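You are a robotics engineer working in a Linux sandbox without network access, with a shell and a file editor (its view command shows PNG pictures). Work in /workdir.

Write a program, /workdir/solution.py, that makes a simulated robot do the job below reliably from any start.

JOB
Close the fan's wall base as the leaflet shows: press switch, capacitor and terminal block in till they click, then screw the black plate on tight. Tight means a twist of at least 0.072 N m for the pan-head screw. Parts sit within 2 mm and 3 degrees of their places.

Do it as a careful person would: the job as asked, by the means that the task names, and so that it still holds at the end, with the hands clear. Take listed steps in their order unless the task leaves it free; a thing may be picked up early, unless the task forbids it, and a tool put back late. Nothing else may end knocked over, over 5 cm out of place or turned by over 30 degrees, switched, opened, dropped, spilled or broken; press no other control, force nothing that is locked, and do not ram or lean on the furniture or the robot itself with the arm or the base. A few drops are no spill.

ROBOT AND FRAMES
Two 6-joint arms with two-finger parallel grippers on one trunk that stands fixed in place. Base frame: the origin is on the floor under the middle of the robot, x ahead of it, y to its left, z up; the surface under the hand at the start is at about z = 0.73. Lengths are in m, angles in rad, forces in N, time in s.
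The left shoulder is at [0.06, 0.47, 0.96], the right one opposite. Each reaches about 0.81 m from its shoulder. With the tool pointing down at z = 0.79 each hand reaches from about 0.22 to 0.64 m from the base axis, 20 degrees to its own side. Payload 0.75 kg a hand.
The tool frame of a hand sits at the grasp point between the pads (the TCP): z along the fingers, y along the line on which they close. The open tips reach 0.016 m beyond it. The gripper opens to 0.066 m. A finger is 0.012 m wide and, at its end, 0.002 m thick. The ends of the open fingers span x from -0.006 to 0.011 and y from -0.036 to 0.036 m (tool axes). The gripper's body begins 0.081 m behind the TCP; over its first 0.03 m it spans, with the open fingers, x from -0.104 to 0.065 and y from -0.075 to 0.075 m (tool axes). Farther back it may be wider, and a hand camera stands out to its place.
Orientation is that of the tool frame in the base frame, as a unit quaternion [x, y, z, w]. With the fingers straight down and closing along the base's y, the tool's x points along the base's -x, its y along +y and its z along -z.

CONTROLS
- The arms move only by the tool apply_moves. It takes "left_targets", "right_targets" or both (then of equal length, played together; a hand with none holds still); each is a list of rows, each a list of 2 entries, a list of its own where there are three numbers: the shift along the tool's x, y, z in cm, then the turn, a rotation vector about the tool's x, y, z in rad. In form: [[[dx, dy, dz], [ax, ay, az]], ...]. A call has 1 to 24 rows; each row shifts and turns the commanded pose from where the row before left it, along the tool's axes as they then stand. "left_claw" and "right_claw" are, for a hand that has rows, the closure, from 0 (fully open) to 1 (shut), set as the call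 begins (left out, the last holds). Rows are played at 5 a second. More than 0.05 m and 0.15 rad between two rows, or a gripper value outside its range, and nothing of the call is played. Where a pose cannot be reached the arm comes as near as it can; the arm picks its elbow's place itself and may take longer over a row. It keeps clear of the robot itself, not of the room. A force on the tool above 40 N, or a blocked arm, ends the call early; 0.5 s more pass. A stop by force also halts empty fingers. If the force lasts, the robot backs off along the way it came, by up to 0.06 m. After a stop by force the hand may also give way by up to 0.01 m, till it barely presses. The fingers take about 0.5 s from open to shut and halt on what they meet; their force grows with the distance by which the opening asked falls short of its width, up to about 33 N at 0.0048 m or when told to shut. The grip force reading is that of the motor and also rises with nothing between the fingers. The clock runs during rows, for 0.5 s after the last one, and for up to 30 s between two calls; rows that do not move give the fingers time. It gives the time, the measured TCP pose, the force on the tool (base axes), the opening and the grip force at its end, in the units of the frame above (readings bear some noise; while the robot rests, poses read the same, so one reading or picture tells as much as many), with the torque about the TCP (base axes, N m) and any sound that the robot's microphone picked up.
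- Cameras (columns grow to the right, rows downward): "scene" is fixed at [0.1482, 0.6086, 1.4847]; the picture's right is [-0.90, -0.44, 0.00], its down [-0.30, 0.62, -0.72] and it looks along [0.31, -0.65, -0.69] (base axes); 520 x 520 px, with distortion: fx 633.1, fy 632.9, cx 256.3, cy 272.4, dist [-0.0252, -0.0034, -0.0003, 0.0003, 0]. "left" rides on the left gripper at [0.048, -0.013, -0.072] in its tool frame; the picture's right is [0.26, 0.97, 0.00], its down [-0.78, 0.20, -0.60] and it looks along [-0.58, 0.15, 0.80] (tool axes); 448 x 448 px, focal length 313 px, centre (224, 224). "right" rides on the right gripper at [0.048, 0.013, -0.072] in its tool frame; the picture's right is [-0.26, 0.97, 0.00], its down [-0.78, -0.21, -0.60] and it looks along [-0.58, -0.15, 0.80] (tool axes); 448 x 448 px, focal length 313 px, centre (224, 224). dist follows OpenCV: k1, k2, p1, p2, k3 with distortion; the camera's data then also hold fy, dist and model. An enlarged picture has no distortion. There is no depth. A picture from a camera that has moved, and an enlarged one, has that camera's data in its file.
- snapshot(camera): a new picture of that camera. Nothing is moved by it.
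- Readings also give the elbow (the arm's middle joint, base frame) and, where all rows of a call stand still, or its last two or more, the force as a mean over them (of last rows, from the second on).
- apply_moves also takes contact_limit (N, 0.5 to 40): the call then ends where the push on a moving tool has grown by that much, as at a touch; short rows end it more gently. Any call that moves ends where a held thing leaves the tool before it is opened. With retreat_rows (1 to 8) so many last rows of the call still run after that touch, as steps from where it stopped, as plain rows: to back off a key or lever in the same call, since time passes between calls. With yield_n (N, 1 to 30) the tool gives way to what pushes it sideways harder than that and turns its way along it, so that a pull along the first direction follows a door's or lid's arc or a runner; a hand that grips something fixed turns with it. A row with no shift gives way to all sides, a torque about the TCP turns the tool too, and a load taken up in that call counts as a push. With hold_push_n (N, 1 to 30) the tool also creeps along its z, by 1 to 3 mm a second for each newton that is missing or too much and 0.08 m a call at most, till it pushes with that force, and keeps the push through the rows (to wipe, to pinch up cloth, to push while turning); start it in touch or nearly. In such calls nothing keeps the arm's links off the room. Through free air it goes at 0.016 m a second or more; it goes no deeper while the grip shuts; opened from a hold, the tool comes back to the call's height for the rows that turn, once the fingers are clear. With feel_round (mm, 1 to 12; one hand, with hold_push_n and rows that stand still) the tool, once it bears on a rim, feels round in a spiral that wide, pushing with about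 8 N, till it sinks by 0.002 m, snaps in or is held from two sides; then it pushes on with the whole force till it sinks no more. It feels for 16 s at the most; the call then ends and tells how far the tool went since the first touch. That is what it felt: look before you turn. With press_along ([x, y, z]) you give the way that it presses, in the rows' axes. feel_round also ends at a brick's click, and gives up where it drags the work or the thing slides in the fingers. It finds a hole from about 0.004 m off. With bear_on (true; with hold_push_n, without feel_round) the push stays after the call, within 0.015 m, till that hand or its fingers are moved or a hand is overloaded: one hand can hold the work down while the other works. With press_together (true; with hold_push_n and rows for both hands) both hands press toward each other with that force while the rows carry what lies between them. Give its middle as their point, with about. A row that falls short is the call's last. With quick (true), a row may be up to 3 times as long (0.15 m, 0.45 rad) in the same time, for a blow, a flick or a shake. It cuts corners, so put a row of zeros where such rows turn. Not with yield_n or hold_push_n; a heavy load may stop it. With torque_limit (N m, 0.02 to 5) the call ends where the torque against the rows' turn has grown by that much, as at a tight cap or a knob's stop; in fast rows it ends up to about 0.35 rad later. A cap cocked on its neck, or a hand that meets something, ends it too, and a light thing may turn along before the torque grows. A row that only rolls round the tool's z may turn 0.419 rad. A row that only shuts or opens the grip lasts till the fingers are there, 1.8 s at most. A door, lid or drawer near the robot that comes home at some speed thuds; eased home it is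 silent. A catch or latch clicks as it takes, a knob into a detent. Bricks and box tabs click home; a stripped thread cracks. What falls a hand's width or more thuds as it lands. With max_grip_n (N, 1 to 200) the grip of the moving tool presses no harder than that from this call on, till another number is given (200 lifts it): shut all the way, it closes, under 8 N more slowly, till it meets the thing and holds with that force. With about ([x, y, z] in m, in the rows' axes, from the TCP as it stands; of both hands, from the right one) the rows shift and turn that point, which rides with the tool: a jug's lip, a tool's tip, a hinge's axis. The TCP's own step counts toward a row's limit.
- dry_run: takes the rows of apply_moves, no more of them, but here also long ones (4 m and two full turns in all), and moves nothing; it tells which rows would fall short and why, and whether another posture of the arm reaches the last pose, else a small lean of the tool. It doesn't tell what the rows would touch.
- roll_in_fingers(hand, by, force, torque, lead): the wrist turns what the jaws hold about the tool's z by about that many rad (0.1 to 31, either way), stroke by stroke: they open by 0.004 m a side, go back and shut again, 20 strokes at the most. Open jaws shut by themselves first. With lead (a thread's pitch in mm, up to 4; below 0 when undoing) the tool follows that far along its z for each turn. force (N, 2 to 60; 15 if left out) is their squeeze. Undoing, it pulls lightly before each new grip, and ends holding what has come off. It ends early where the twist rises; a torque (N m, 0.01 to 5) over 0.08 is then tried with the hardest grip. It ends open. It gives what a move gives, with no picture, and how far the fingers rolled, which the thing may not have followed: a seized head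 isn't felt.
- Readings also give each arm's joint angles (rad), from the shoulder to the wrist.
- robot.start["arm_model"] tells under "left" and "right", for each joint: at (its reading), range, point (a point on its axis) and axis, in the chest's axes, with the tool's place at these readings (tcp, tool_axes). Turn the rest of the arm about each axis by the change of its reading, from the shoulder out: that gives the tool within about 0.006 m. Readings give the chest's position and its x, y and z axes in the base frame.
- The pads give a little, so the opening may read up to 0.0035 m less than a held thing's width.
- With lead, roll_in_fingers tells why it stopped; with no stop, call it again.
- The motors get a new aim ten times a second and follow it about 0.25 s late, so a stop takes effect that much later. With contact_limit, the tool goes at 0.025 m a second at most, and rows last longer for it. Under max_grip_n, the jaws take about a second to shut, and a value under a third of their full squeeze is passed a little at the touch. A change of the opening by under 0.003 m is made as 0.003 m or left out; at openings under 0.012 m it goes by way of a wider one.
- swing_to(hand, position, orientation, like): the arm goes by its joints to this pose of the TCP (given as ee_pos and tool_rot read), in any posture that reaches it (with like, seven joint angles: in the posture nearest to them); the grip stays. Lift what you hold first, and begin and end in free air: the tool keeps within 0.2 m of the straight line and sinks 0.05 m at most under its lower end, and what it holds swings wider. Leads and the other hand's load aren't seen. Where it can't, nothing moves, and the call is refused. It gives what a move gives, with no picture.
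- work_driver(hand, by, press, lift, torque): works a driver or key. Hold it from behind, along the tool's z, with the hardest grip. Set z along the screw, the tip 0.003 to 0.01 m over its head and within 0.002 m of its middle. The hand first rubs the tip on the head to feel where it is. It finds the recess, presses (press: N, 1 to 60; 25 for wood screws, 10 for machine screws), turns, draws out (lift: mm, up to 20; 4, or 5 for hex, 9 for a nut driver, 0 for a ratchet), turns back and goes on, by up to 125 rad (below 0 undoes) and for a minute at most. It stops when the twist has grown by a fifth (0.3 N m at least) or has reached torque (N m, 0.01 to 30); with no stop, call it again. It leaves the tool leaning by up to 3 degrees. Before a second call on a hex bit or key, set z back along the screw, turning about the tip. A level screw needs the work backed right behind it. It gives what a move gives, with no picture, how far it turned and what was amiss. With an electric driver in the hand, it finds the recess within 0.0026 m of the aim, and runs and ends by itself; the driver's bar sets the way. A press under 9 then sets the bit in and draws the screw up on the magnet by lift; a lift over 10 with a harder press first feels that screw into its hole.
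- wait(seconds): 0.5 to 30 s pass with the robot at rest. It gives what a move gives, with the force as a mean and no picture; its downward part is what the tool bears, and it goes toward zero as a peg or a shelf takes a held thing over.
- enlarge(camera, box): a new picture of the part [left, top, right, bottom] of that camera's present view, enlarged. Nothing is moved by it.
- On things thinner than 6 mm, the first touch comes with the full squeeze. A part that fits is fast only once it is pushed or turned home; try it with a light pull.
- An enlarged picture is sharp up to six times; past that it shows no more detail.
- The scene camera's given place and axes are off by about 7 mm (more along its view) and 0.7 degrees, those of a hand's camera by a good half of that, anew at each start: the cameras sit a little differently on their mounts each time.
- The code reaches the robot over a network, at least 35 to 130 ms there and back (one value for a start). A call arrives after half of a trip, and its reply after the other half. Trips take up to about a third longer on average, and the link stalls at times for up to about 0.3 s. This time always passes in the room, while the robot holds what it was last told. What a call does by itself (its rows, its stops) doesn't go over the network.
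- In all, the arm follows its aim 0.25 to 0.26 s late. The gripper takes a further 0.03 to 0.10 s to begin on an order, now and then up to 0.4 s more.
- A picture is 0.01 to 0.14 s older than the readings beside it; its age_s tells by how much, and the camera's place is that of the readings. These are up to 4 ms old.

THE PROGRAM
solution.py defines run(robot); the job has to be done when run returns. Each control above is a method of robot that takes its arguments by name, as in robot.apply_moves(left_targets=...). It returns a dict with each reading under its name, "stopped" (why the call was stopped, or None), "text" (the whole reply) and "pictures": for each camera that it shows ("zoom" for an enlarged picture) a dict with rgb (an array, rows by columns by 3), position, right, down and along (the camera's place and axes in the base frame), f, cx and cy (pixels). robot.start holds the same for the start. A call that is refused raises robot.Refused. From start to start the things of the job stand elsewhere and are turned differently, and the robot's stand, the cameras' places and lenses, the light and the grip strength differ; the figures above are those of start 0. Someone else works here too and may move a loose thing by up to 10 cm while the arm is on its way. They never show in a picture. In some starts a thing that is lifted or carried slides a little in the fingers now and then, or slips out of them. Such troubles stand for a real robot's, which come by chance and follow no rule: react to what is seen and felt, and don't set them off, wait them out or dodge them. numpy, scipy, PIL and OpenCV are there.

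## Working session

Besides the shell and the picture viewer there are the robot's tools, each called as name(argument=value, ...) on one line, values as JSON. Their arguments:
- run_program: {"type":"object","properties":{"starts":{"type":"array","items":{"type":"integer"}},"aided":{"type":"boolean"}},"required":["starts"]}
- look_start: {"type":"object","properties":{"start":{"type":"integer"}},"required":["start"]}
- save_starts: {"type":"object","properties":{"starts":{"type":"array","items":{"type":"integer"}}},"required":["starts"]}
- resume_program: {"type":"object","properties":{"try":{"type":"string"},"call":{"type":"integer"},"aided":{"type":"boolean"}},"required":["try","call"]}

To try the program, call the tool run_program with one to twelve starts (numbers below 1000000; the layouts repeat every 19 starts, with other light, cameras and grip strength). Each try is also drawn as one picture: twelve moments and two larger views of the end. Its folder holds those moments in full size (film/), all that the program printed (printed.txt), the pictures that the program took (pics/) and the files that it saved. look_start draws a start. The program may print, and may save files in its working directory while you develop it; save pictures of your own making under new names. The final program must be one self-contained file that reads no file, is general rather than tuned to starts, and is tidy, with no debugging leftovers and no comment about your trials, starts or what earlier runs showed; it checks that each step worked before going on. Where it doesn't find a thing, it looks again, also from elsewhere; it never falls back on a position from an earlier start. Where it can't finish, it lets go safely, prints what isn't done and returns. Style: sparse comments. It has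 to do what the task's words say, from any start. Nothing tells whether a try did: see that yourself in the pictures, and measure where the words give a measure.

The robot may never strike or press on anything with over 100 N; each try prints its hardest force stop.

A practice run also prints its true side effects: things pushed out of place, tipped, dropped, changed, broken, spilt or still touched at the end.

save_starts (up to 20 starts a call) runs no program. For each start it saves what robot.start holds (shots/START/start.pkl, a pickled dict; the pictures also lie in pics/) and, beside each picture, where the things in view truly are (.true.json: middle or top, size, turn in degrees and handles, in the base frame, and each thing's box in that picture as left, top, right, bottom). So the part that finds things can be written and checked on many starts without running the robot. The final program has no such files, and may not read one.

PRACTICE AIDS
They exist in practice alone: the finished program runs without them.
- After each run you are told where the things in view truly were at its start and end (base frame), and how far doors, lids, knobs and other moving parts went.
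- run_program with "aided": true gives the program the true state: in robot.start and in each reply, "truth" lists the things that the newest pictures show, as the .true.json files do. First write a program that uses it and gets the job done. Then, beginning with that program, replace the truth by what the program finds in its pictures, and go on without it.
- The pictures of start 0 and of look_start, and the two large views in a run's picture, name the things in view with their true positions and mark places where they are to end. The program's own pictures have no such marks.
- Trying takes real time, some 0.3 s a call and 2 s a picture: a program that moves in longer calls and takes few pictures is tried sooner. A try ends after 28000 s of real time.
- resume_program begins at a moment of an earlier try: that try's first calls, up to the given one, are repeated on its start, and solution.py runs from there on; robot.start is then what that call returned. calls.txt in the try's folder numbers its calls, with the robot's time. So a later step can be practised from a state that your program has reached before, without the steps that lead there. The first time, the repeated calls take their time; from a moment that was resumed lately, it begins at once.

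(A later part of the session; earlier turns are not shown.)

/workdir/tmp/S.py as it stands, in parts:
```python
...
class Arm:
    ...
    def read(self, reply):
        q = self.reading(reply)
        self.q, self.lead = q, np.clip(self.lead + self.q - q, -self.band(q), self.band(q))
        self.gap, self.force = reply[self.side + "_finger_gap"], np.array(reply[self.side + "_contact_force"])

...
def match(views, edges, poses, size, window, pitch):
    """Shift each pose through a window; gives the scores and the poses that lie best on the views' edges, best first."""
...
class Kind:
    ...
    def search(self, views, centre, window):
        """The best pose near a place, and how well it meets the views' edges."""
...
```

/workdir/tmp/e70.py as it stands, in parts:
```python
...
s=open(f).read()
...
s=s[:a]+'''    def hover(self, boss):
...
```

run_program(starts=[100,105,107,109,55,56,38,39,40,41,42,46], aided=true)

```text
start 100: the program ran to its end; ended at 2498 s after 1622 calls; force stops 0; side effects: none; picture: runs/068_start100/film.png
truly, at the start (base frame, m): black hanger plate middle [0.456, -0.407, 0.748], turned -162.0 degrees; rotary switch block middle [0.552, 0.124, 0.756], turned 70.0 degrees; plug-in capacitor middle [0.554, 0.201, 0.746], turned 31.0 degrees; terminal block middle [0.608, 0.234, 0.747], turned 77.0 degrees; pan-head screw middle [0.413, 0.116, 0.734], turned 39.0 degrees; pan-head screw middle [0.626, 0.278, 0.733], turned -21.0 degrees; pan-head screw middle [0.6, 0.042, 0.742], turned -45.0 degrees; pan-head screw middle [0.62, 0.043, 0.733], turned 73.0 degrees; green screwdriver middle [0.451, 0.197, 0.754], turned -90.0 degrees; open base housing middle [0.513, -0.104, 0.769], turned -90.0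 degrees; cradle board middle [0.513, -0.108, 0.749], turned -90.0 degrees
truly, at the end (base frame, m): black hanger plate middle [0.501, -0.094, 0.796], turned -89.0 degrees; terminal block middle [0.502, -0.142, 0.771], turned 90.0 degrees; pan-head screw middle [0.525, -0.191, 0.787], turned -85.0 degrees; pan-head screw middle [0.543, -0.001, 0.787], turned 91.0 degrees; pan-head screw middle [0.481, -0.192, 0.787], turned 160.0 degrees; pan-head screw middle [0.457, -0.002, 0.787], turned 85.0 degrees; green screwdriver middle [0.434, 0.195, 0.754], turned -89.0 degrees; open base housing middle [0.502, -0.104, 0.769], turned -89.0 degrees; cradle board middle [0.5, -0.109, 0.749], turned -89.0 degrees

start 105: the program ran to its end; ended at 2786 s after 1812 calls; force stops 1, the hardest at 40 N; side effects: none; picture: runs/068_start105/film.png
truly, at the start (base frame, m): black hanger plate middle [0.418, -0.285, 0.748], turned -176.0 degrees; rotary switch block middle [0.489, 0.169, 0.756], turned 92.0 degrees; plug-in capacitor middle [0.408, 0.112, 0.746], turned 179.0 degrees; terminal block middle [0.463, 0.119, 0.747], turned 94.0 degrees; pan-head screw middle [0.357, 0.215, 0.733], turned 144.0 degrees; pan-head screw middle [0.546, 0.346, 0.742], turned -136.0 degrees; pan-head screw middle [0.545, 0.295, 0.742], turned -147.0 degrees; pan-head screw middle [0.493, 0.248, 0.742], turned -43.0 degrees; open base housing middle [0.463, -0.054, 0.769], turned -90.0 degrees; cradle board middle [0.463, -0.058, 0.749], turned -90.0 degrees; green screwdriver middle [0.401, 0.247, 0.754], turned -90.0 degrees; wall base leaflet middle [0.704, -0.06, 0.863], turned -89.0 degrees
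truly, at the end (base frame, m): black hanger plate middle [0.445, -0.036, 0.796], turned -88.0 degrees; terminal block middle [0.446, -0.084, 0.771], turned 92.0 degrees; pan-head screw middle [0.484, 0.057, 0.787], turned 12.0 degrees; pan-head screw middle [0.398, 0.054, 0.787], turned 93.0 degrees; pan-head screw middle [0.425, -0.135, 0.787], turned 59.0 degrees; pan-head screw middle [0.469, -0.134, 0.787], turned 92.0 degrees; green screwdriver middle [0.373, 0.252, 0.754], turned -88.0 degrees; yellow t-shirt middle [0.679, -0.453, 0.765], its own corners (two of the hem, then the upper outer ends) [[0.76, -0.458, 0.732], [0.684, -0.476, 0.731], [0.663, -0.355, 0.731], [0.74, -0.526, 0.733]], the middle of its top edge [0.587, -0.4, 0.732], 17% lying open; blue shorts middle [0.702, 0.333, 0.763], its own corners (two of the hem, then the upper outer ends) [[0.754, 0.324, 0.731], [0.749, 0.441, 0.731], [0.641, 0.455, 0.733], [0.614, 0.306, 0.733]], the middle of its top edge [0.686, 0.411, 0.731], 18% lying open; open base housing middle [0.445, -0.047, 0.769], turned -88.0 degrees
pressing in the terminal block: a move was stopped: stopped in row 2 (left hand): the force on the tool passed its limit at 40 N (the readings are from after the stop); the commanded pose is now the measured one

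start 107: the program ran to its end; ended at 2587 s after 1648 calls; force stops 0; side effects: none; picture: runs/068_start107/film.png
truly, at the start (base frame, m): black hanger plate middle [0.563, -0.353, 0.748], turned -90.0 degrees; rotary switch block middle [0.599, 0.154, 0.761], turned 50.0 degrees; plug-in capacitor middle [0.651, 0.237, 0.746], turned 73.0 degrees; terminal block middle [0.553, 0.341, 0.747], turned 9.0 degrees; pan-head screw middle [0.478, 0.106, 0.742], turned -168.0 degrees; pan-head screw middle [0.661, 0.09, 0.738], turned 21.0 degrees; pan-head screw middle [0.63, 0.307, 0.742], turned -28.0 degrees; pan-head screw middle [0.53, 0.123, 0.742], turned -171.0 degrees; green screwdriver middle [0.501, 0.247, 0.754], turned -90.0 degrees; open base housing middle [0.563, -0.054, 0.769], turned -90.0 degrees; cradle board middle [0.563, -0.058, 0.749], turned -90.0 degrees
truly, at the end (base frame, m): black hanger plate middle [0.549, -0.033, 0.796], turned -88.0 degrees; terminal block middle [0.551, -0.081, 0.771], turned 93.0 degrees; pan-head screw middle [0.502, 0.057, 0.787], turned 106.0 degrees; pan-head screw middle [0.588, 0.061, 0.787], turned 94.0 degrees; pan-head screw middle [0.575, -0.13, 0.787], turned 90.0 degrees; pan-head screw middle [0.531, -0.132, 0.787], turned 96.0 degrees; green screwdriver middle [0.474, 0.255, 0.754], turned -88.0 degrees

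start 109: the program ran to its end; ended at 2361 s after 1335 calls; force stops 0; side effects: none; picture: runs/068_start109/film.png
truly, at the start (base frame, m): black hanger plate middle [0.463, -0.403, 0.748], turned -90.0 degrees; rotary switch block middle [0.522, 0.166, 0.756], turned 141.0 degrees; plug-in capacitor middle [0.572, 0.205, 0.741], turned -81.0 degrees; terminal block middle [0.476, 0.262, 0.747], turned 175.0 degrees; pan-head screw middle [0.554, 0.044, 0.742], turned 47.0 degrees; pan-head screw middle [0.569, 0.141, 0.733], turned 22.0 degrees; pan-head screw middle [0.567, 0.096, 0.733], turned -85.0 degrees; pan-head screw middle [0.532, 0.06, 0.742], turned 18.0 degrees; green screwdriver middle [0.401, 0.197, 0.754], turned -90.0 degrees; open base housing middle [0.463, -0.104, 0.769], turned -90.0 degrees; cradle board middle [0.463, -0.108, 0.749], turned -90.0 degrees
truly, at the end (base frame, m): black hanger plate middle [0.43, 0.03, 0.796], turned -94.0 degrees; pan-head screw middle [0.54, 0.166, 0.733], turned -131.0 degrees; pan-head screw middle [0.48, 0.119, 0.787], turned 111.0 degrees; pan-head screw middle [0.664, 0.093, 0.733], turned 54.0 degrees; pan-head screw middle [0.394, 0.125, 0.787], turned 96.0 degrees; green screwdriver middle [0.389, 0.323, 0.754], turned -94.0 degrees; yellow t-shirt middle [0.679, -0.503, 0.765], its own corners (two of the hem, then the upper outer ends) [[0.76, -0.508, 0.732], [0.684, -0.526, 0.731], [0.663, -0.405, 0.731], [0.74, -0.576, 0.733]], the middle of its top edge [0.587, -0.45, 0.732], 17% lying open; blue shorts middle [0.702, 0.283, 0.763], its own corners (two of the hem, then the upper outer ends) [[0.754, 0.274, 0.731], [0.749, 0.391, 0.731], [0.641, 0.405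, 0.733], [0.614, 0.256, 0.733]], the middle of its top edge [0.686, 0.361, 0.731], 18% lying open; open base housing middle [0.429, 0.02, 0.769], turned -94.0 degrees
fastening screw 3: the screw is not where it was
fastening screw 3: the screw cannot be gripped where it lies
fastening screw 3: the fingers did not close on the screw
fastening screw 3: the screw cannot be gripped where it lies
fastening screw 3: the screw cannot be gripped where it lies
fastening screw 3: the screw cannot be gripped where it lies
fastening screw 3: the screw cannot be gripped where it lies
fastening screw 3: the screw cannot be gripped where it lies
fastening screw 3: the screw cannot be gripped where it lies
fastening screw 3: the screw cannot be gripped where it lies

start 55: the program ran to its end; ended at 2582 s after 1600 calls; force stops 0; side effects: none; picture: runs/068_start55/film.png
truly, at the start (base frame, m): black hanger plate middle [0.484, -0.336, 0.748], turned -179.0 degrees; rotary switch block middle [0.568, 0.147, 0.761], turned -90.0 degrees; plug-in capacitor middle [0.597, 0.236, 0.746], turned -161.0 degrees; terminal block middle [0.571, 0.307, 0.75], turned -90.0 degrees; pan-head screw middle [0.579, 0.267, 0.743], turned -173.0 degrees; pan-head screw middle [0.401, 0.166, 0.733], turned 87.0 degrees; pan-head screw middle [0.615, 0.189, 0.733], turned -25.0 degrees; pan-head screw middle [0.543, 0.303, 0.743], turned 12.0 degrees; green screwdriver middle [0.451, 0.247, 0.754], turned -90.0 degrees; open base housing middle [0.513, -0.054, 0.769], turned -90.0 degrees; cradle board middle [0.513, -0.058, 0.749], turned -90.0 degrees
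truly, at the end (base frame, m): black hanger plate middle [0.499, -0.035, 0.796], turned -87.0 degrees; terminal block middle [0.502, -0.083, 0.771], turned -88.0 degrees; pan-head screw middle [0.539, 0.058, 0.787], turned 116.0 degrees; pan-head screw middle [0.453, 0.055, 0.787], turned -90.0 degrees; pan-head screw middle [0.526, -0.132, 0.787], turned -176.0 degrees; pan-head screw middle [0.482, -0.134, 0.787], turned 107.0 degrees; green screwdriver middle [0.424, 0.253, 0.754], turned -88.0 degrees; yellow t-shirt middle [0.729, -0.453, 0.765], its own corners (two of the hem, then the upper outer ends) [[0.81, -0.458, 0.732], [0.734, -0.476, 0.731], [0.713, -0.355, 0.731], [0.79, -0.526, 0.733]], the middle of its top edge [0.637, -0.4, 0.732], 17% lying open

start 56: the program ran to its end; ended at 3026 s after 1923 calls; force stops 1, the hardest at 40 N; side effects: none; picture: runs/068_start56/film.png
truly, at the start (base frame, m): black hanger plate middle [0.421, -0.428, 0.748], turned 154.0 degrees; rotary switch block middle [0.49, 0.021, 0.756], turned 122.0 degrees; plug-in capacitor middle [0.495, 0.15, 0.746], turned -139.0 degrees; terminal block middle [0.572, 0.13, 0.742], turned 86.0 degrees; pan-head screw middle [0.486, 0.083, 0.742], turned 2.0 degrees; pan-head screw middle [0.484, 0.221, 0.742], turned 0.0 degrees; pan-head screw middle [0.565, 0.036, 0.738], turned -17.0 degrees; pan-head screw middle [0.551, -0.012, 0.742], turned 107.0 degrees; green screwdriver middle [0.401, 0.147, 0.754], turned -90.0 degrees; open base housing middle [0.463, -0.154, 0.769], turned -90.0 degrees; cradle board middle [0.463, -0.158, 0.749], turned -90.0 degrees; blue shorts middle [0.702, 0.233, 0.763], its own corners (two of the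 hem, then the upper outer ends) [[0.754, 0.224, 0.731], [0.749, 0.341, 0.731], [0.641, 0.355, 0.733], [0.614, 0.206, 0.733]], the middle of its top edge [0.686, 0.311, 0.731], 18% lying open; wall base leaflet middle [0.689, -0.147, 0.863], turned -90.0 degrees
truly, at the end (base frame, m): black hanger plate middle [0.452, -0.14, 0.796], turned -89.0 degrees; pan-head screw middle [0.494, -0.047, 0.787], turned 72.0 degrees; pan-head screw middle [0.433, -0.239, 0.787], turned 95.0 degrees; pan-head screw middle [0.408, -0.049, 0.787], turned 0.0 degrees; pan-head screw middle [0.477, -0.238, 0.787], turned 67.0 degrees; green screwdriver middle [0.383, 0.15, 0.754], turned -89.0 degrees; open base housing middle [0.453, -0.151, 0.769], turned -89.0 degrees; cradle board middle [0.452, -0.154, 0.749], turned -89.0 degrees; yellow t-shirt middle [0.679, -0.553, 0.765], its own corners (two of the hem, then the upper outer ends) [[0.76, -0.558, 0.732], [0.684, -0.576, 0.731], [0.663, -0.455, 0.731], [0.74, -0.626, 0.733]], the middle of its top edge [0.587, -0.5, 0.732], 17% lying open
truly, parts that move: brown spares box lid flap turns from 90 (shut) to 0 (open) degrees: 0 at the start, 0 to 0 on the way, 0 at the end
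bringing the board near: a move was stopped: stopped in row 3 (right hand): the force on the tool passed its limit at 40 N (the readings are from after the stop); the commanded pose is now the measured one
fastening screw 1: the left hand is blocked

start 38: the program ran to its end; ended at 3010 s after 1955 calls; force stops 0; side effects: none; picture: runs/068_start38/film.png
truly, at the start (base frame, m): black hanger plate middle [0.481, -0.304, 0.748], turned 176.0 degrees; rotary switch block middle [0.593, 0.128, 0.756], turned -18.0 degrees; plug-in capacitor middle [0.463, 0.116, 0.746], turned -152.0 degrees; terminal block middle [0.591, 0.313, 0.747], turned -136.0 degrees; pan-head screw middle [0.542, 0.237, 0.743], turned -41.0 degrees; pan-head screw middle [0.523, 0.325, 0.743], turned -135.0 degrees; pan-head screw middle [0.412, 0.254, 0.733], turned -167.0 degrees; pan-head screw middle [0.6, 0.2, 0.743], turned 2.0 degrees; green screwdriver middle [0.451, 0.247, 0.754], turned -90.0 degrees; open base housing middle [0.513, -0.054, 0.769], turned -90.0 degrees; cradle board middle [0.513, -0.058, 0.749], turned -90.0 degrees
truly, at the end (base frame, m): black hanger plate middle [0.497, -0.036, 0.796], turned -88.0 degrees; pan-head screw middle [0.536, 0.057, 0.787], turned 88.0 degrees; pan-head screw middle [0.522, -0.133, 0.787], turned 64.0 degrees; pan-head screw middle [0.45, 0.054, 0.787], turned 78.0 degrees; pan-head screw middle [0.478, -0.135, 0.787], turned 101.0 degrees; green screwdriver middle [0.423, 0.252, 0.754], turned -88.0 degrees; yellow t-shirt middle [0.729, -0.453, 0.765], its own corners (two of the hem, then the upper outer ends) [[0.81, -0.458, 0.732], [0.734, -0.476, 0.731], [0.713, -0.355, 0.731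], [0.79, -0.526, 0.733]], the middle of its top edge [0.637, -0.4, 0.732], 17% lying open
fastening screw 2: something kept the fingers off the plate

start 39: the program ran to its end; ended at 2881 s after 1800 calls; force stops 1, the hardest at 40 N; side effects: none; picture: runs/068_start39/film.png
truly, at the start (base frame, m): black hanger plate middle [0.4, -0.345, 0.748], turned 130.0 degrees; rotary switch block middle [0.531, 0.114, 0.756], turned 178.0 degrees; plug-in capacitor middle [0.477, 0.317, 0.746], turned 98.0 degrees; terminal block middle [0.358, 0.087, 0.744], turned -63.0 degrees; pan-head screw middle [0.565, 0.212, 0.738], turned 8.0 degrees; pan-head screw middle [0.562, 0.184, 0.733], turned 154.0 degrees; pan-head screw middle [0.485, 0.145, 0.742], turned 144.0 degrees; pan-head screw middle [0.494, 0.258, 0.742], turned 90.0 degrees; open base housing middle [0.463, -0.054, 0.769], turned -90.0 degrees; cradle board middle [0.463, -0.058, 0.749], turned -90.0 degrees; green screwdriver middle [0.401, 0.247, 0.754], turned -90.0 degrees; wall base leaflet middle [0.709, -0.099, 0.863], turned -96.0 degrees
truly, at the end (base frame, m): black hanger plate middle [0.444, -0.035, 0.796], turned -89.0 degrees; terminal block middle [0.445, -0.083, 0.771], turned 90.0 degrees; pan-head screw middle [0.486, 0.058, 0.787], turned 136.0 degrees; pan-head screw middle [0.424, -0.133, 0.787], turned 92.0 degrees; pan-head screw middle [0.4, 0.057, 0.787], turned 93.0 degrees; pan-head screw middle [0.468, -0.132, 0.787], turned 157.0 degrees; green screwdriver middle [0.377, 0.256, 0.754], turned -89.0 degrees; yellow t-shirt middle [0.679, -0.453, 0.765], its own corners (two of the hem, then the upper outer ends) [[0.76, -0.458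, 0.732], [0.684, -0.476, 0.731], [0.663, -0.355, 0.731], [0.74, -0.526, 0.733]], the middle of its top edge [0.587, -0.4, 0.732], 17% lying open; blue shorts middle [0.702, 0.333, 0.763], its own corners (two of the hem, then the upper outer ends) [[0.754, 0.324, 0.731], [0.749, 0.441, 0.731], [0.641, 0.455, 0.733], [0.614, 0.306, 0.733]], the middle of its top edge [0.686, 0.411, 0.731], 18% lying open; open base housing middle [0.445, -0.045, 0.769], turned -89.0 degrees

start 40: the program ran to its end; ended at 3018 s after 1982 calls; force stops 0; side effects: none; picture: runs/068_start40/film.png
truly, at the start (base frame, m): black hanger plate middle [0.424, -0.445, 0.748], turned -4.0 degrees; rotary switch block middle [0.61, 0.015, 0.756], turned 20.0 degrees; plug-in capacitor middle [0.571, 0.077, 0.751], turned -90.0 degrees; terminal block middle [0.544, 0.158, 0.747], turned -69.0 degrees; pan-head screw middle [0.502, 0.162, 0.742], turned -54.0 degrees; pan-head screw middle [0.537, 0.052, 0.742], turned 66.0 degrees; pan-head screw middle [0.562, 0.036, 0.742], turned -102.0 degrees; pan-head screw middle [0.41, 0.102, 0.737], turned 179.0 degrees; green screwdriver middle [0.451, 0.097, 0.754], turned -90.0 degrees; open base housing middle [0.513, -0.204, 0.769], turned -90.0 degrees; cradle board middle [0.513, -0.208, 0.749], turned -90.0 degrees
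truly, at the end (base frame, m): black hanger plate middle [0.506, -0.201, 0.796], turned -89.0 degrees; pan-head screw middle [0.547, -0.109, 0.787], turned 84.0 degrees; pan-head screw middle [0.53, -0.299, 0.787], turned 106.0 degrees; pan-head screw middle [0.486, -0.3, 0.787], turned 115.0 degrees; pan-head screw middle [0.461, -0.11, 0.787], turned -157.0 degrees; open base housing middle [0.506, -0.212, 0.769], turned -89.0 degrees; cradle board middle [0.506, -0.214, 0.749], turned -89.0 degrees; green screwdriver middle [0.436, 0.089, 0.754], turned -89.0 degrees
fastening screw 1: a move was stopped: stopped in row 16 (left hand): the held thing left the tool; the commanded pose is now the measured one

start 41: the program ran to its end; ended at 2600 s after 1620 calls; force stops 0; side effects: none; picture: runs/068_start41/film.png
truly, at the start (base frame, m): black hanger plate middle [0.406, -0.423, 0.748], turned -153.0 degrees; rotary switch block middle [0.562, 0.085, 0.756], turned 0.0 degrees; plug-in capacitor middle [0.475, 0.285, 0.746], turned 158.0 degrees; terminal block middle [0.531, 0.195, 0.747], turned -61.0 degrees; pan-head screw middle [0.563, 0.146, 0.733], turned 26.0 degrees; pan-head screw middle [0.486, 0.217, 0.742], turned -67.0 degrees; pan-head screw middle [0.374, 0.062, 0.742], turned -156.0 degrees; pan-head screw middle [0.352, 0.038, 0.733], turned -18.0 degrees; open base housing middle [0.463, -0.104, 0.769], turned -90.0 degrees; cradle board middle [0.463, -0.108, 0.749], turned -90.0 degrees; green screwdriver middle [0.401, 0.197, 0.754], turned -90.0 degrees; wall base leaflet middle [0.72, -0.123, 0.863], turned -91.0 degrees
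truly, at the end (base frame, m): black hanger plate middle [0.453, -0.087, 0.796], turned -89.0 degrees; terminal block middle [0.453, -0.136, 0.771], turned 91.0 degrees; pan-head screw middle [0.477, -0.185, 0.787], turned 35.0 degrees; pan-head screw middle [0.493, 0.005, 0.787], turned 22.0 degrees; pan-head screw middle [0.407, 0.003, 0.787], turned 36.0 degrees; pan-head screw middle [0.433, -0.186, 0.787], turned 63.0 degrees; green screwdriver middle [0.384, 0.201, 0.754], turned -89.0 degrees; open base housing middle [0.453, -0.098, 0.769], turned -89.0 degrees; cradle board middle [0.452, -0.103, 0.749], turned -89.0 degrees; yellow t-shirt middle [0.679, -0.503, 0.765], its own corners (two of the hem, then the upper outer ends) [[0.76, -0.508, 0.732], [0.684, -0.526, 0.731], [0.663, -0.405, 0.731], [0.74, -0.576, 0.733]], the middle of its top edge [0.587, -0.45, 0.732], 17% lying open; blue shorts middle [0.702, 0.283, 0.763], its own corners (two of the hem, then the upper outer ends) [[0.754, 0.274, 0.731], [0.749, 0.391, 0.731], [0.641, 0.405, 0.733], [0.614, 0.256, 0.733]], the middle of its top edge [0.686, 0.361, 0.731], 18% lying open

start 42: the program ran to its end; ended at 3302 s after 2079 calls; force stops 1, the hardest at 40 N; side effects: none; picture: runs/068_start42/film.png
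truly, at the start (base frame, m): black hanger plate middle [0.453, -0.48, 0.748], turned -105.0 degrees; rotary switch block middle [0.535, 0.052, 0.761], turned -117.0 degrees; plug-in capacitor middle [0.549, 0.179, 0.746], turned -123.0 degrees; terminal block middle [0.469, 0.218, 0.747], turned -166.0 degrees; pan-head screw middle [0.407, 0.019, 0.742], turned -69.0 degrees; pan-head screw middle [0.356, -0.01, 0.733], turned -27.0 degrees; pan-head screw middle [0.552, 0.24, 0.742], turned 70.0 degrees; pan-head screw middle [0.521, 0.244, 0.742], turned -113.0 degrees; green screwdriver middle [0.401, 0.147, 0.754], turned -90.0 degrees; open base housing middle [0.463, -0.154, 0.769], turned -90.0 degrees; cradle board middle [0.463, -0.158, 0.749], turned -90.0 degrees; wall base leaflet middle [0.688, -0.143, 0.863], turned -87.0 degrees
truly, at the end (base frame, m): black hanger plate middle [0.455, -0.141, 0.796], turned -89.0 degrees; pan-head screw middle [0.479, -0.238, 0.787], turned 53.0 degrees; pan-head screw middle [0.495, -0.048, 0.787], turned 58.0 degrees; pan-head screw middle [0.435, -0.239, 0.787], turned 50.0 degrees; pan-head screw middle [0.409, -0.05, 0.787], turned -89.0 degrees; green screwdriver middle [0.385, 0.149, 0.754], turned -88.0 degrees; open base housing middle [0.455, -0.152, 0.769], turned -88.0 degrees; cradle board middle [0.454, -0.155, 0.749], turned -88.0 degrees; yellow t-shirt middle [0.679, -0.553, 0.765], its own corners (two of the hem, then the upper outer ends) [[0.76, -0.558, 0.732], [0.684, -0.576, 0.731], [0.663, -0.455, 0.731], [0.74, -0.626, 0.733]], the middle of its top edge [0.587, -0.5, 0.732], 17% lying open
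bringing the board near: a move was stopped: stopped in row 4 (right hand): the force on the tool passed its limit at 40 N (the readings are from after the stop); the commanded pose is now the measured one
pressing in the switch: the switch has shifted in the fingers
pressing in the terminal block: the terminal block does not click home
fastening screw 1: the screw does not go into its hole
fastening screw 1: the screw is not where it was

start 46: the program ran to its end; ended at 2836 s after 1845 calls; force stops 0; side effects: none; picture: runs/068_start46/film.png
truly, at the start (base frame, m): black hanger plate middle [0.478, -0.429, 0.748], turned -83.0 degrees; rotary switch block middle [0.582, 0.081, 0.747], turned 5.0 degrees; plug-in capacitor middle [0.468, 0.284, 0.746], turned -130.0 degrees; terminal block middle [0.521, 0.257, 0.75], turned -90.0 degrees; pan-head screw middle [0.566, 0.283, 0.733], turned 35.0 degrees; pan-head screw middle [0.575, 0.138, 0.734], turned 53.0 degrees; pan-head screw middle [0.362, 0.028, 0.733], turned -142.0 degrees; pan-head screw middle [0.582, 0.214, 0.733], turned -96.0 degrees; green screwdriver middle [0.401, 0.197, 0.754], turned -90.0 degrees; open base housing middle [0.463, -0.104, 0.769], turned -90.0 degrees; cradle board middle [0.463, -0.108, 0.749], turned -90.0 degrees; blue shorts middle [0.702, 0.283, 0.763], its own corners (two of the hem, then the upper outer ends) [[0.754, 0.274, 0.731], [0.749, 0.391, 0.731], [0.641, 0.405, 0.733], [0.614, 0.256, 0.733]], the middle of its top edge [0.686, 0.361, 0.731], 18% lying open
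truly, at the end (base frame, m): black hanger plate middle [0.448, -0.088, 0.796], turned -89.0 degrees; rotary switch block middle [0.446, -0.027, 0.763], turned -179.0 degrees; plug-in capacitor middle [0.447, -0.082, 0.772], turned -87.0 degrees; terminal block middle [0.449, -0.136, 0.771], turned 91.0 degrees; pan-head screw middle [0.488, 0.005, 0.787], turned 81.0 degrees; pan-head screw middle [0.402, 0.003, 0.787], turned 5.0 degrees; pan-head screw middle [0.428, -0.187, 0.787], turned 98.0 degrees; green screwdriver middle [0.377, 0.199, 0.754], turned -89.0 degrees; open base housing middle [0.448, -0.099, 0.769], turned -88.0 degrees; cradle board middle [0.447, -0.103, 0.749], turned -89.0 degrees; yellow t-shirt middle [0.679, -0.503, 0.765], its own corners (two of the hem, then the upper outer ends) [[0.76, -0.508, 0.732], [0.684, -0.526, 0.731], [0.663, -0.405, 0.731], [0.74, -0.576, 0.733]], the middle of its top edge [0.587, -0.45, 0.732], 17% lying open; blue shorts middle [0.702, 0.283, 0.763], its own corners (two of the hem, then the upper outer ends) [[0.754, 0.274, 0.731], [0.749, 0.391, 0.731], [0.641, 0.405, 0.733], [0.614, 0.256, 0.733]], the middle of its top edge [0.686, 0.361, 0.731], 18% lying open
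```

```bash
cd /workdir; cp -r lib lib_bak_068; cat > tmp/tw2.py <<'EOF'
import re,glob,sys,numpy as np
rows=[]
for f in sorted(glob.glob('runs/%s_start*/out.txt'%sys.argv[1])):
    L=open(f,errors='replace').read().splitlines()
    last=0
    for i,l in enumerate(L):
        if l.startswith('TWIST'):
            m=re.match(r'TWIST (\w+) \((.*?)\) idle (\S+) after \[(.*?)\] \[(.*?)\]',l)
            aft=np.array(m[4].split(),float); tw=np.array(m[5].split(),float); idle=float(m[3])*1000
            seg=L[last:i]; last=i
            yaws=[float(x[1]) for s in seg if s.startswith('stroke 0.79') for x in re.findall(r'\((0\.\d+), (\S+), \d+\)',s)]
            d=(-np.diff(yaws)+90)%180-90
            heads=[np.array(re.search(r'head in tool \[(.*?)\]',s)[1].split(),float) for s in seg if 'head in tool' in s][-len(tw):] if len(tw) else []
            fe=[np.array(re.search(r'\[(.*?)\]',s)[1].split(),float) for s in seg if s.startswith('   feel')]
            fe=[x for x in fe if len(x)==5]
            if len(tw)==0: print(f,l); continue
            prof=np.mean(fe[-4-len(tw):-4],0)-np.mean(fe[-4:],0)
            rows.append((idle,aft.mean(),tw.mean()-aft.mean(),np.mean(d[-len(tw):]),*np.mean(heads,0),*prof))
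            print(f[9:17],m[1][0],'idle %3.0f aft %3.0f twist %3.0f n %d'%(idle,aft.mean(),tw.mean()-aft.mean(),len(tw)),'creep',d[-len(tw):].astype(int),'head',np.round(np.mean(heads,0),1),'prof',prof.astype(int))
R=np.array(rows); print(R.mean(0).round(1)); print(R.std(0).round(1)); print(np.corrcoef(R.T)[2].round(2))
EOF
python tmp/tw2.py 068
```

```text
start100 l idle  88 aft  68 twist 127 n 5 creep [3 2 2 1 2] head [ 1.3 -0.4 15. ] prof [116 154 120 104 129]
start100 l idle  77 aft  69 twist 100 n 5 creep [2 1 2 1 2] head [ 1.9 -0.6 15.2] prof [137  84  65 144 104]
start100 r idle 100 aft 113 twist 100 n 5 creep [2 2 2 1 1] head [ 3.5 -0.6 15. ] prof [ 70 152  90  89  65]
start100 r idle 111 aft 114 twist  97 n 5 creep [1 2 1 2 1] head [ 2.3 -0.2 15.1] prof [ 61 122 103  86  74]
start105 l idle 131 aft  84 twist 122 n 4 creep [2 2 1 1] head [ 1.1 -0.6 14.9] prof [179 181 123  71 114]
start105 l idle  81 aft  99 twist 101 n 5 creep [1 2 1 1 1] head [ 1.7 -0.6 15.4] prof [ 58  20 148 129 106]
start105 r idle  93 aft  85 twist 131 n 5 creep [2 1 2 0 1] head [ 2.9 -0.8 15.3] prof [141  50 149 168 155]
start105 r idle  87 aft 114 twist  73 n 5 creep [2 2 1 2 1] head [ 2.  -0.8 15. ] prof [52 70 86 85 48]
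start107 l idle  87 aft  82 twist  96 n 4 creep [1 1 1 1] head [ 1.2 -0.6 14.9] prof [138 106  84 121  69]
start107 l idle  78 aft  80 twist  82 n 5 creep [2 1 1 1 2] head [ 1.4 -0.5 15.8] prof [152  65  83  89  88]
start107 r idle 112 aft 127 twist  51 n 5 creep [1 2 1 1 1] head [ 2.9 -0.4 15.3] prof [ 50  84  41 -10  90]
start107 r idle 117 aft 106 twist  98 n 5 creep [2 0 1 1 1] head [ 2.3 -0.4 14.9] prof [ 51  90 142  89  71]
start109 l idle 101 aft  92 twist  80 n 5 creep [2 1 1 1 1] head [ 1.4 -0.5 15.2] prof [ 41  66  87 103  63]
start109 l idle  93 aft 105 twist  71 n 5 creep [2 1 2 1 2] head [ 1.  -0.6 15.1] prof [101  98  90  64  31]
start38/ l idle  73 aft 112 twist 104 n 4 creep [2 1 2 1] head [ 1.5 -0.8 15. ] prof [ 27  86 129  79 121]
start38/ l idle 123 aft 106 twist 105 n 4 creep [2 1 2 1] head [ 2.  -0.7 15.5] prof [159 120  84 108 106]
start38/ r idle  98 aft 112 twist 118 n 4 creep [2 1 1 2] head [ 2.8 -0.5 15.1] prof [116  74  97 114 186]
start38/ r idle 125 aft 149 twist  37 n 5 creep [0 1 2 1 1] head [ 2.6 -0.9 15.5] prof [57 36 23 15 71]
start39/ l idle  91 aft  59 twist 136 n 5 creep [2 2 2 1 1] head [ 1.8 -0.7 14.8] prof [133 137 149 138 116]
start39/ l idle  83 aft  73 twist  96 n 5 creep [2 1 1 1 1] head [ 1.8 -0.4 15.9] prof [ 47  77  97  62 145]
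start39/ r idle 114 aft 106 twist  93 n 5 creep [2 1 1 2 1] head [ 0.9 -0.3 15.2] prof [ 73 135  74  63 100]
start39/ r idle 108 aft 106 twist  96 n 5 creep [1 1 2 1 1] head [ 2.3 -0.7 15.2] prof [ 58 111  87  79 104]
start40/ l idle 103 aft 112 twist  84 n 5 creep [1 2 2 1 1] head [ 1.2  0.1 15.2] prof [113  80  43  80 130]
start40/ l idle  98 aft 112 twist  91 n 5 creep [2 1 2 1 2] head [ 1.5 -0.3 15.9] prof [149 104  74  30 155]
start40/ r idle  95 aft 106 twist 115 n 6 creep [ 1  2  1  2 15  1] head [ 2.4 -0.4 15.5] prof [115  84  61 154 157]
start40/ r idle 104 aft 128 twist  62 n 5 creep [3 2 1 1 1] head [ 2.3 -0.4 15.4] prof [112  68  18  47 112]
start41/ l idle  74 aft  94 twist 114 n 5 creep [2 1 1 2 1] head [ 1.2 -0.2 15. ] prof [100  65 183 123  81]
start41/ l idle 141 aft 131 twist  60 n 5 creep [2 1 2 1 2] head [ 1.1 -0.4 15.1] prof [49 95 33 38 73]
start41/ r idle 133 aft 124 twist  85 n 5 creep [2 1 2 1 1] head [ 3.  -0.5 15.3] prof [ 37  94 130  44  71]
start41/ r idle 142 aft 103 twist 115 n 5 creep [2 1 1 1 1] head [ 2.  -0.3 14.8] prof [ 63  84 167 114  95]
start42/ l idle  79 aft  92 twist  84 n 4 creep [2 1 2 1] head [ 1.4 -0.4 15. ] prof [168  89  75  98  72]
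start42/ l idle 111 aft 109 twist  64 n 6 creep [1 2 2 1 1 1] head [ 1.4 -0.3 15.3] prof [88 19 85 87 61]
start42/ r idle 119 aft  79 twist 120 n 5 creep [2 1 2 1 1] head [ 2.7 -0.7 14.8] prof [116  62 100 169 148]
start42/ r idle 114 aft  84 twist 116 n 5 creep [2 1 2 1 1] head [ 3.2 -0.6 14.9] prof [138 121 128 111 104]
start46/ l idle 119 aft 134 twist  73 n 5 creep [2 2 1 2 1] head [ 1.  -0.6 14.9] prof [104  91  56  86  58]
start46/ l idle 109 aft 122 twist  81 n 4 creep [1 2 1 1] head [ 2.3 -0.5 15.8] prof [ 97 137  64  50  72]
start46/ r idle 109 aft 112 twist  93 n 5 creep [2 1 1 1 1] head [ 2.  -0.8 15.4] prof [101 103  60  59 149]
start46/ r idle 108 aft 111 twist  95 n 5 creep [2 1 1 1 1] head [ 2.1 -0.3 15.5] prof [ 43 137 121  74  46]
start55/ l idle  96 aft  89 twist  96 n 5 creep [2 2 1 1 1] head [ 1.4 -0.5 14.9] prof [ 52 123  90  83  87]
start55/ l idle 112 aft 118 twist 101 n 5 creep [13  2  2  2  1] head [ 2.1 -0.5 15.4] prof [137 136 107  50 109]
start55/ r idle 122 aft 102 twist 117 n 4 creep [1 2 1 1] head [ 4.  -0.4 15.2] prof [ 89  55  97 157 160]
start55/ r idle 104 aft 112 twist  70 n 5 creep [1 1 1 1 1] head [ 2.6 -0.3 15.4] prof [36 97 86 77 21]
start56/ l idle  69 aft 112 twist  83 n 5 creep [2 1 2 2 1] head [ 0.8 -0.6 15.1] prof [114  88  78 114  52]
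start56/ l idle  89 aft  75 twist  96 n 6 creep [17  1  2  1  2  1] head [ 1.1 -0.4 16.1] prof [ 87 116 139  75  54]
start56/ r idle  63 aft  84 twist 117 n 5 creep [2 1 1 1 1] head [ 1.7 -0.7 15.3] prof [107 105 118  90 156]
start56/ r idle 103 aft  99 twist  80 n 5 creep [1 2 1 1 1] head [ 2.  -0.6 15.1] prof [ 66  99  82  28 107]
[101.9 102.3  94.1   1.5   1.9  -0.5  15.2  94.   95.5  94.9  88.   98. ]
[18.6 19.  21.3  0.7  0.7  0.2  0.3 40.1 33.5 36.4 39.1 38.2]
[-0.18 -0.67  1.    0.16  0.14 -0.11 -0.25  0.38  0.31  0.7   0.7   0.57]
```

```bash
cd /workdir; ls runs | tail -15; grep -av "^register\|^settle\|^notice\|^hole\|^head" runs/068_start109/out.txt | tail -80
```

```text
067_start110
067_start111
067_start25
068_start100
068_start105
068_start107
068_start109
068_start38
068_start39
068_start40
068_start41
068_start42
068_start46
068_start55
068_start56
   at [1.29 1.43 1.29]
   feel [228.93 164.79 177.37 177.32 147.97]
   grip 7.2 [1.57 0.76 1.43] head in tool [ 1.69 -0.44 15.14] 32.8 [ 4.  -3.3 -0.1]
stroke 0.79 height 0.40 like 0.93 stalls 2 [3.04 1.  ] [0.07] [(0.787, 117.0, 0)]
   at [1.26 1.25 1.33]
   feel [183.01 178.03 217.09 182.41 207.5 ]
   grip 7.2 [1.02 0.61 1.43] head in tool [ 1.13 -0.39 15.24] 33.0 [-2.9  2.2  1.4]
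stroke 0.79 height 0.60 like 0.95 stalls 3 [3.11 0.95] [0.07 0.1 ] [(0.787, 116.0, 0)]
   at [1.47 1.51 0.87]
   feel [180.22 154.87 177.74 218.34 183.57]
   grip 7.2 [0.42 0.64 1.4 ] head in tool [ 0.54 -0.56 15.01] 33.9 [ 0.8 -0.1  0. ]
stroke 0.79 height 0.42 like 0.96 stalls 4 [3.01 0.7 ] [0.07 0.1  0.09] [(0.787, 114.0, 0)]
   at [1.08 2.13 0.62]
   feel [186.52 173.39 134.96 162.3  146.57]
   grip 7.2 [1.43 0.88 1.49] head in tool [ 1.58 -0.56 15.28] 33.2 [-2.2  2.3 -0.6]
stroke 0.79 height 0.66 like 0.92 stalls 5 [3.05 0.69] [0.07 0.1  0.09 0.06] [(0.787, 113.0, 0)]
   at [0.55 1.75 0.46]
   feel [238.63 189.04 140.   232.22 152.38]
   grip 7.6 [0.02 1.06 1.33] head in tool [ 0.24 -1.06 14.92] 33.0 [-0.7 -1.4  0.9]
stroke 0.79 height 0.50 like 0.93 stalls 6 [2.68 0.84] [0.07 0.1  0.09 0.06 0.08] [(0.787, 111.0, 0)]
   feel [112.31  89.15 120.95 151.3  171.61]
   feel [ 53.42  45.43  44.87 108.72  70.68]
   feel [163.53  99.21  94.56 155.94 126.18]
   feel [ 77.29  59.53  56.72 104.76 177.44]
TWIST left (43, 92) idle 0.093 after [133.25  67.42 118.97  99.61] [166.86 196.26 183.63 154.31 178.41]
=== DONE 8 fastening screw 2 cpu 8 rss 234 plate [428, 30, 796] y-94 t0; block [432, 90, 763] y86 t0; capacitor [428, 36, 772] y85 t0; block [424, -18, 771] y85 t0; screw [539, 166, 733] y-124 t78; screw [477, 119, 787] y112 t0; screw [567, 96, 733] y-85 t78; screw [392, 125, 787] y96 t0; housing [427, 19, 769] y-94 t0; leaflet [705, -164, 863] y-96 t0
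checkpoint s09 call 1126 time 1865.5
=== STEP 9 fastening screw 3 call 1126 time 1865.5
locate screw [556.75  98.6  732.14] [0.68 0.69 0.25] share 0.69 likeness 1.26 sure inf <screw 11mm tilt 78>
grounded 2.674 -1.648
plan screw direct -1.00 chosen -0.20 here -1.00 last 0.99 lean 167 [0.48 0.28 0.74 1.36 0.   0.  ]
pinch
pregrasp [0. 0. 0.] share 0.00
TROUBLE fastening screw 3 : the screw is not where it was call 1141 
locate screw [553.9   88.43 730.81] [-0.22 -0.79 -0.56] share 0.07 likeness 0.11 sure inf <nothing>
locate screw [527.24 168.43 733.26] [ 0.3  -0.93  0.21] share 0.69 likeness 1.32 sure inf <screw 12mm tilt 78>
grounded 0.167 -0.528
plan screw direct -1.00 chosen -0.20 here -1.00 last 0.99 lean 167 [0.48 0.28 0.74 1.36 0.   0.  ]
TROUBLE fastening screw 3 : the screw cannot be gripped where it lies call 1172 
locate screw [525.34 167.97 735.74] [ 0.36 -0.93  0.01] share 0.50 likeness 1.19 sure inf <screw 14mm tilt 78>
locate screw [525.26 168.09 735.87] [ 0.37 -0.93 -0.02] share 0.42 likeness 1.15 sure inf <screw 14mm tilt 78>
locate screw [525.36 168.28 734.87] [ 0.3  -0.93  0.22] share 0.44 likeness 1.24 sure inf <screw 14mm tilt 78>
grounded 0.717 -3.945
plan screw direct -0.15 chosen 0.48 here 1.00 last 0.99 lean 7 [0.48 0.28 0.74 1.36 0.   0.  ]
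pregrasp [ 0.59  2.08 -0.67] share 0.80
alight 0.6 [ 0.79 -0.41  0.1 ]
grip 0.0 of 9.0 [-2.63 -3.1   0.48]
TROUBLE fastening screw 3 : the fingers did not close on the screw call 1211 
locate screw [528.66 167.6  732.91] [ 0.17 -0.97  0.17] share 0.67 likeness 1.37 sure inf <screw 11mm tilt 78>
grounded 1.942 -0.889
plan screw direct -1.00 chosen -0.20 here -1.00 last 0.99 lean 168 [0.5  0.28 0.74 1.36 0.   0.  ]
TROUBLE fastening screw 3 : the screw cannot be gripped where it lies call 1228 
locate screw [528.3  167.91 733.02] [ 0.2  -0.96  0.19] share 0.57 likeness 1.25 sure inf <screw 12mm tilt 78>
grounded 0.791 -0.775
plan screw direct -1.00 chosen -0.20 here -1.00 last 0.99 lean 168 [0.5  0.28 0.74 1.36 0.   0.  ]
TROUBLE fastening screw 3 : the screw cannot be gripped where it lies call 1245 
locate screw [528.49 168.13 733.17] [ 0.18 -0.97  0.19] share 0.75 likeness 1.30 sure inf <screw 12mm tilt 78>
grounded 0.893 -0.62
plan screw direct -1.00 chosen -0.20 here -1.00 last 0.99 lean 168 [0.5  0.28 0.74 1.36 0.   0.  ]
TROUBLE fastening screw 3 : the screw cannot be gripped where it lies call 1262 
locate screw [528.43 167.98 733.18] [ 0.18 -0.97  0.15] share 0.64 likeness 1.30 sure inf <screw 12mm tilt 78>
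grounded 3.296 -0.612
plan screw direct -1.00 chosen -0.20 here -1.00 last 0.99 lean 168 [0.5  0.28 0.74 1.36 0.   0.  ]
TROUBLE fastening screw 3 : the screw cannot be gripped where it lies call 1279 
locate screw [528.36 168.   733.5 ] [ 0.18 -0.97  0.18] share 0.75 likeness 1.29 sure inf <screw 12mm tilt 78>
grounded 1.511 -0.291
plan screw direct -1.00 chosen -0.20 here -1.00 last 0.99 lean 168 [0.5  0.28 0.74 1.36 0.   0.  ]
TROUBLE fastening screw 3 : the screw cannot be gripped where it lies call 1296 
locate screw [528.4  167.96 733.03] [ 0.2  -0.96  0.2 ] share 0.58 likeness 1.29 sure inf <screw 12mm tilt 78>
grounded 0.709 -0.764
plan screw direct -1.00 chosen -0.20 here -1.00 last 0.99 lean 168 [0.5  0.28 0.74 1.36 0.   0.  ]
TROUBLE fastening screw 3 : the screw cannot be gripped where it lies call 1313 
locate screw [528.51 167.93 733.29] [ 0.17 -0.97  0.17] share 0.70 likeness 1.29 sure inf <screw 12mm tilt 78>
grounded 2.161 -0.51
plan screw direct -1.00 chosen -0.20 here -1.00 last 0.99 lean 168 [0.5  0.28 0.74 1.36 0.   0.  ]
TROUBLE fastening screw 3 : the screw cannot be gripped where it lies call 1330 
=== FAILED 9 fastening screw 3 cpu 32 rss 254 plate [430, 30, 796] y-94 t0; block [434, 91, 763] y86 t0; capacitor [430, 36, 772] y84 t0; block [426, -18, 771] y85 t0; screw [540, 166, 733] y-131 t78; screw [480, 119, 787] y111 t0; screw [664, 93, 733] y54 t78; screw [394, 125, 787] y96 t0; housing [429, 20, 769] y-94 t0; leaflet [705, -164, 863] y-96 t0
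twists {(-43, 92): np.float64(0.08824571733859461), (43, 92): np.float64(0.1028022629933935)}
forces [ 8.8  13.58 17.7  18.72]
end 1335 2360.9
```

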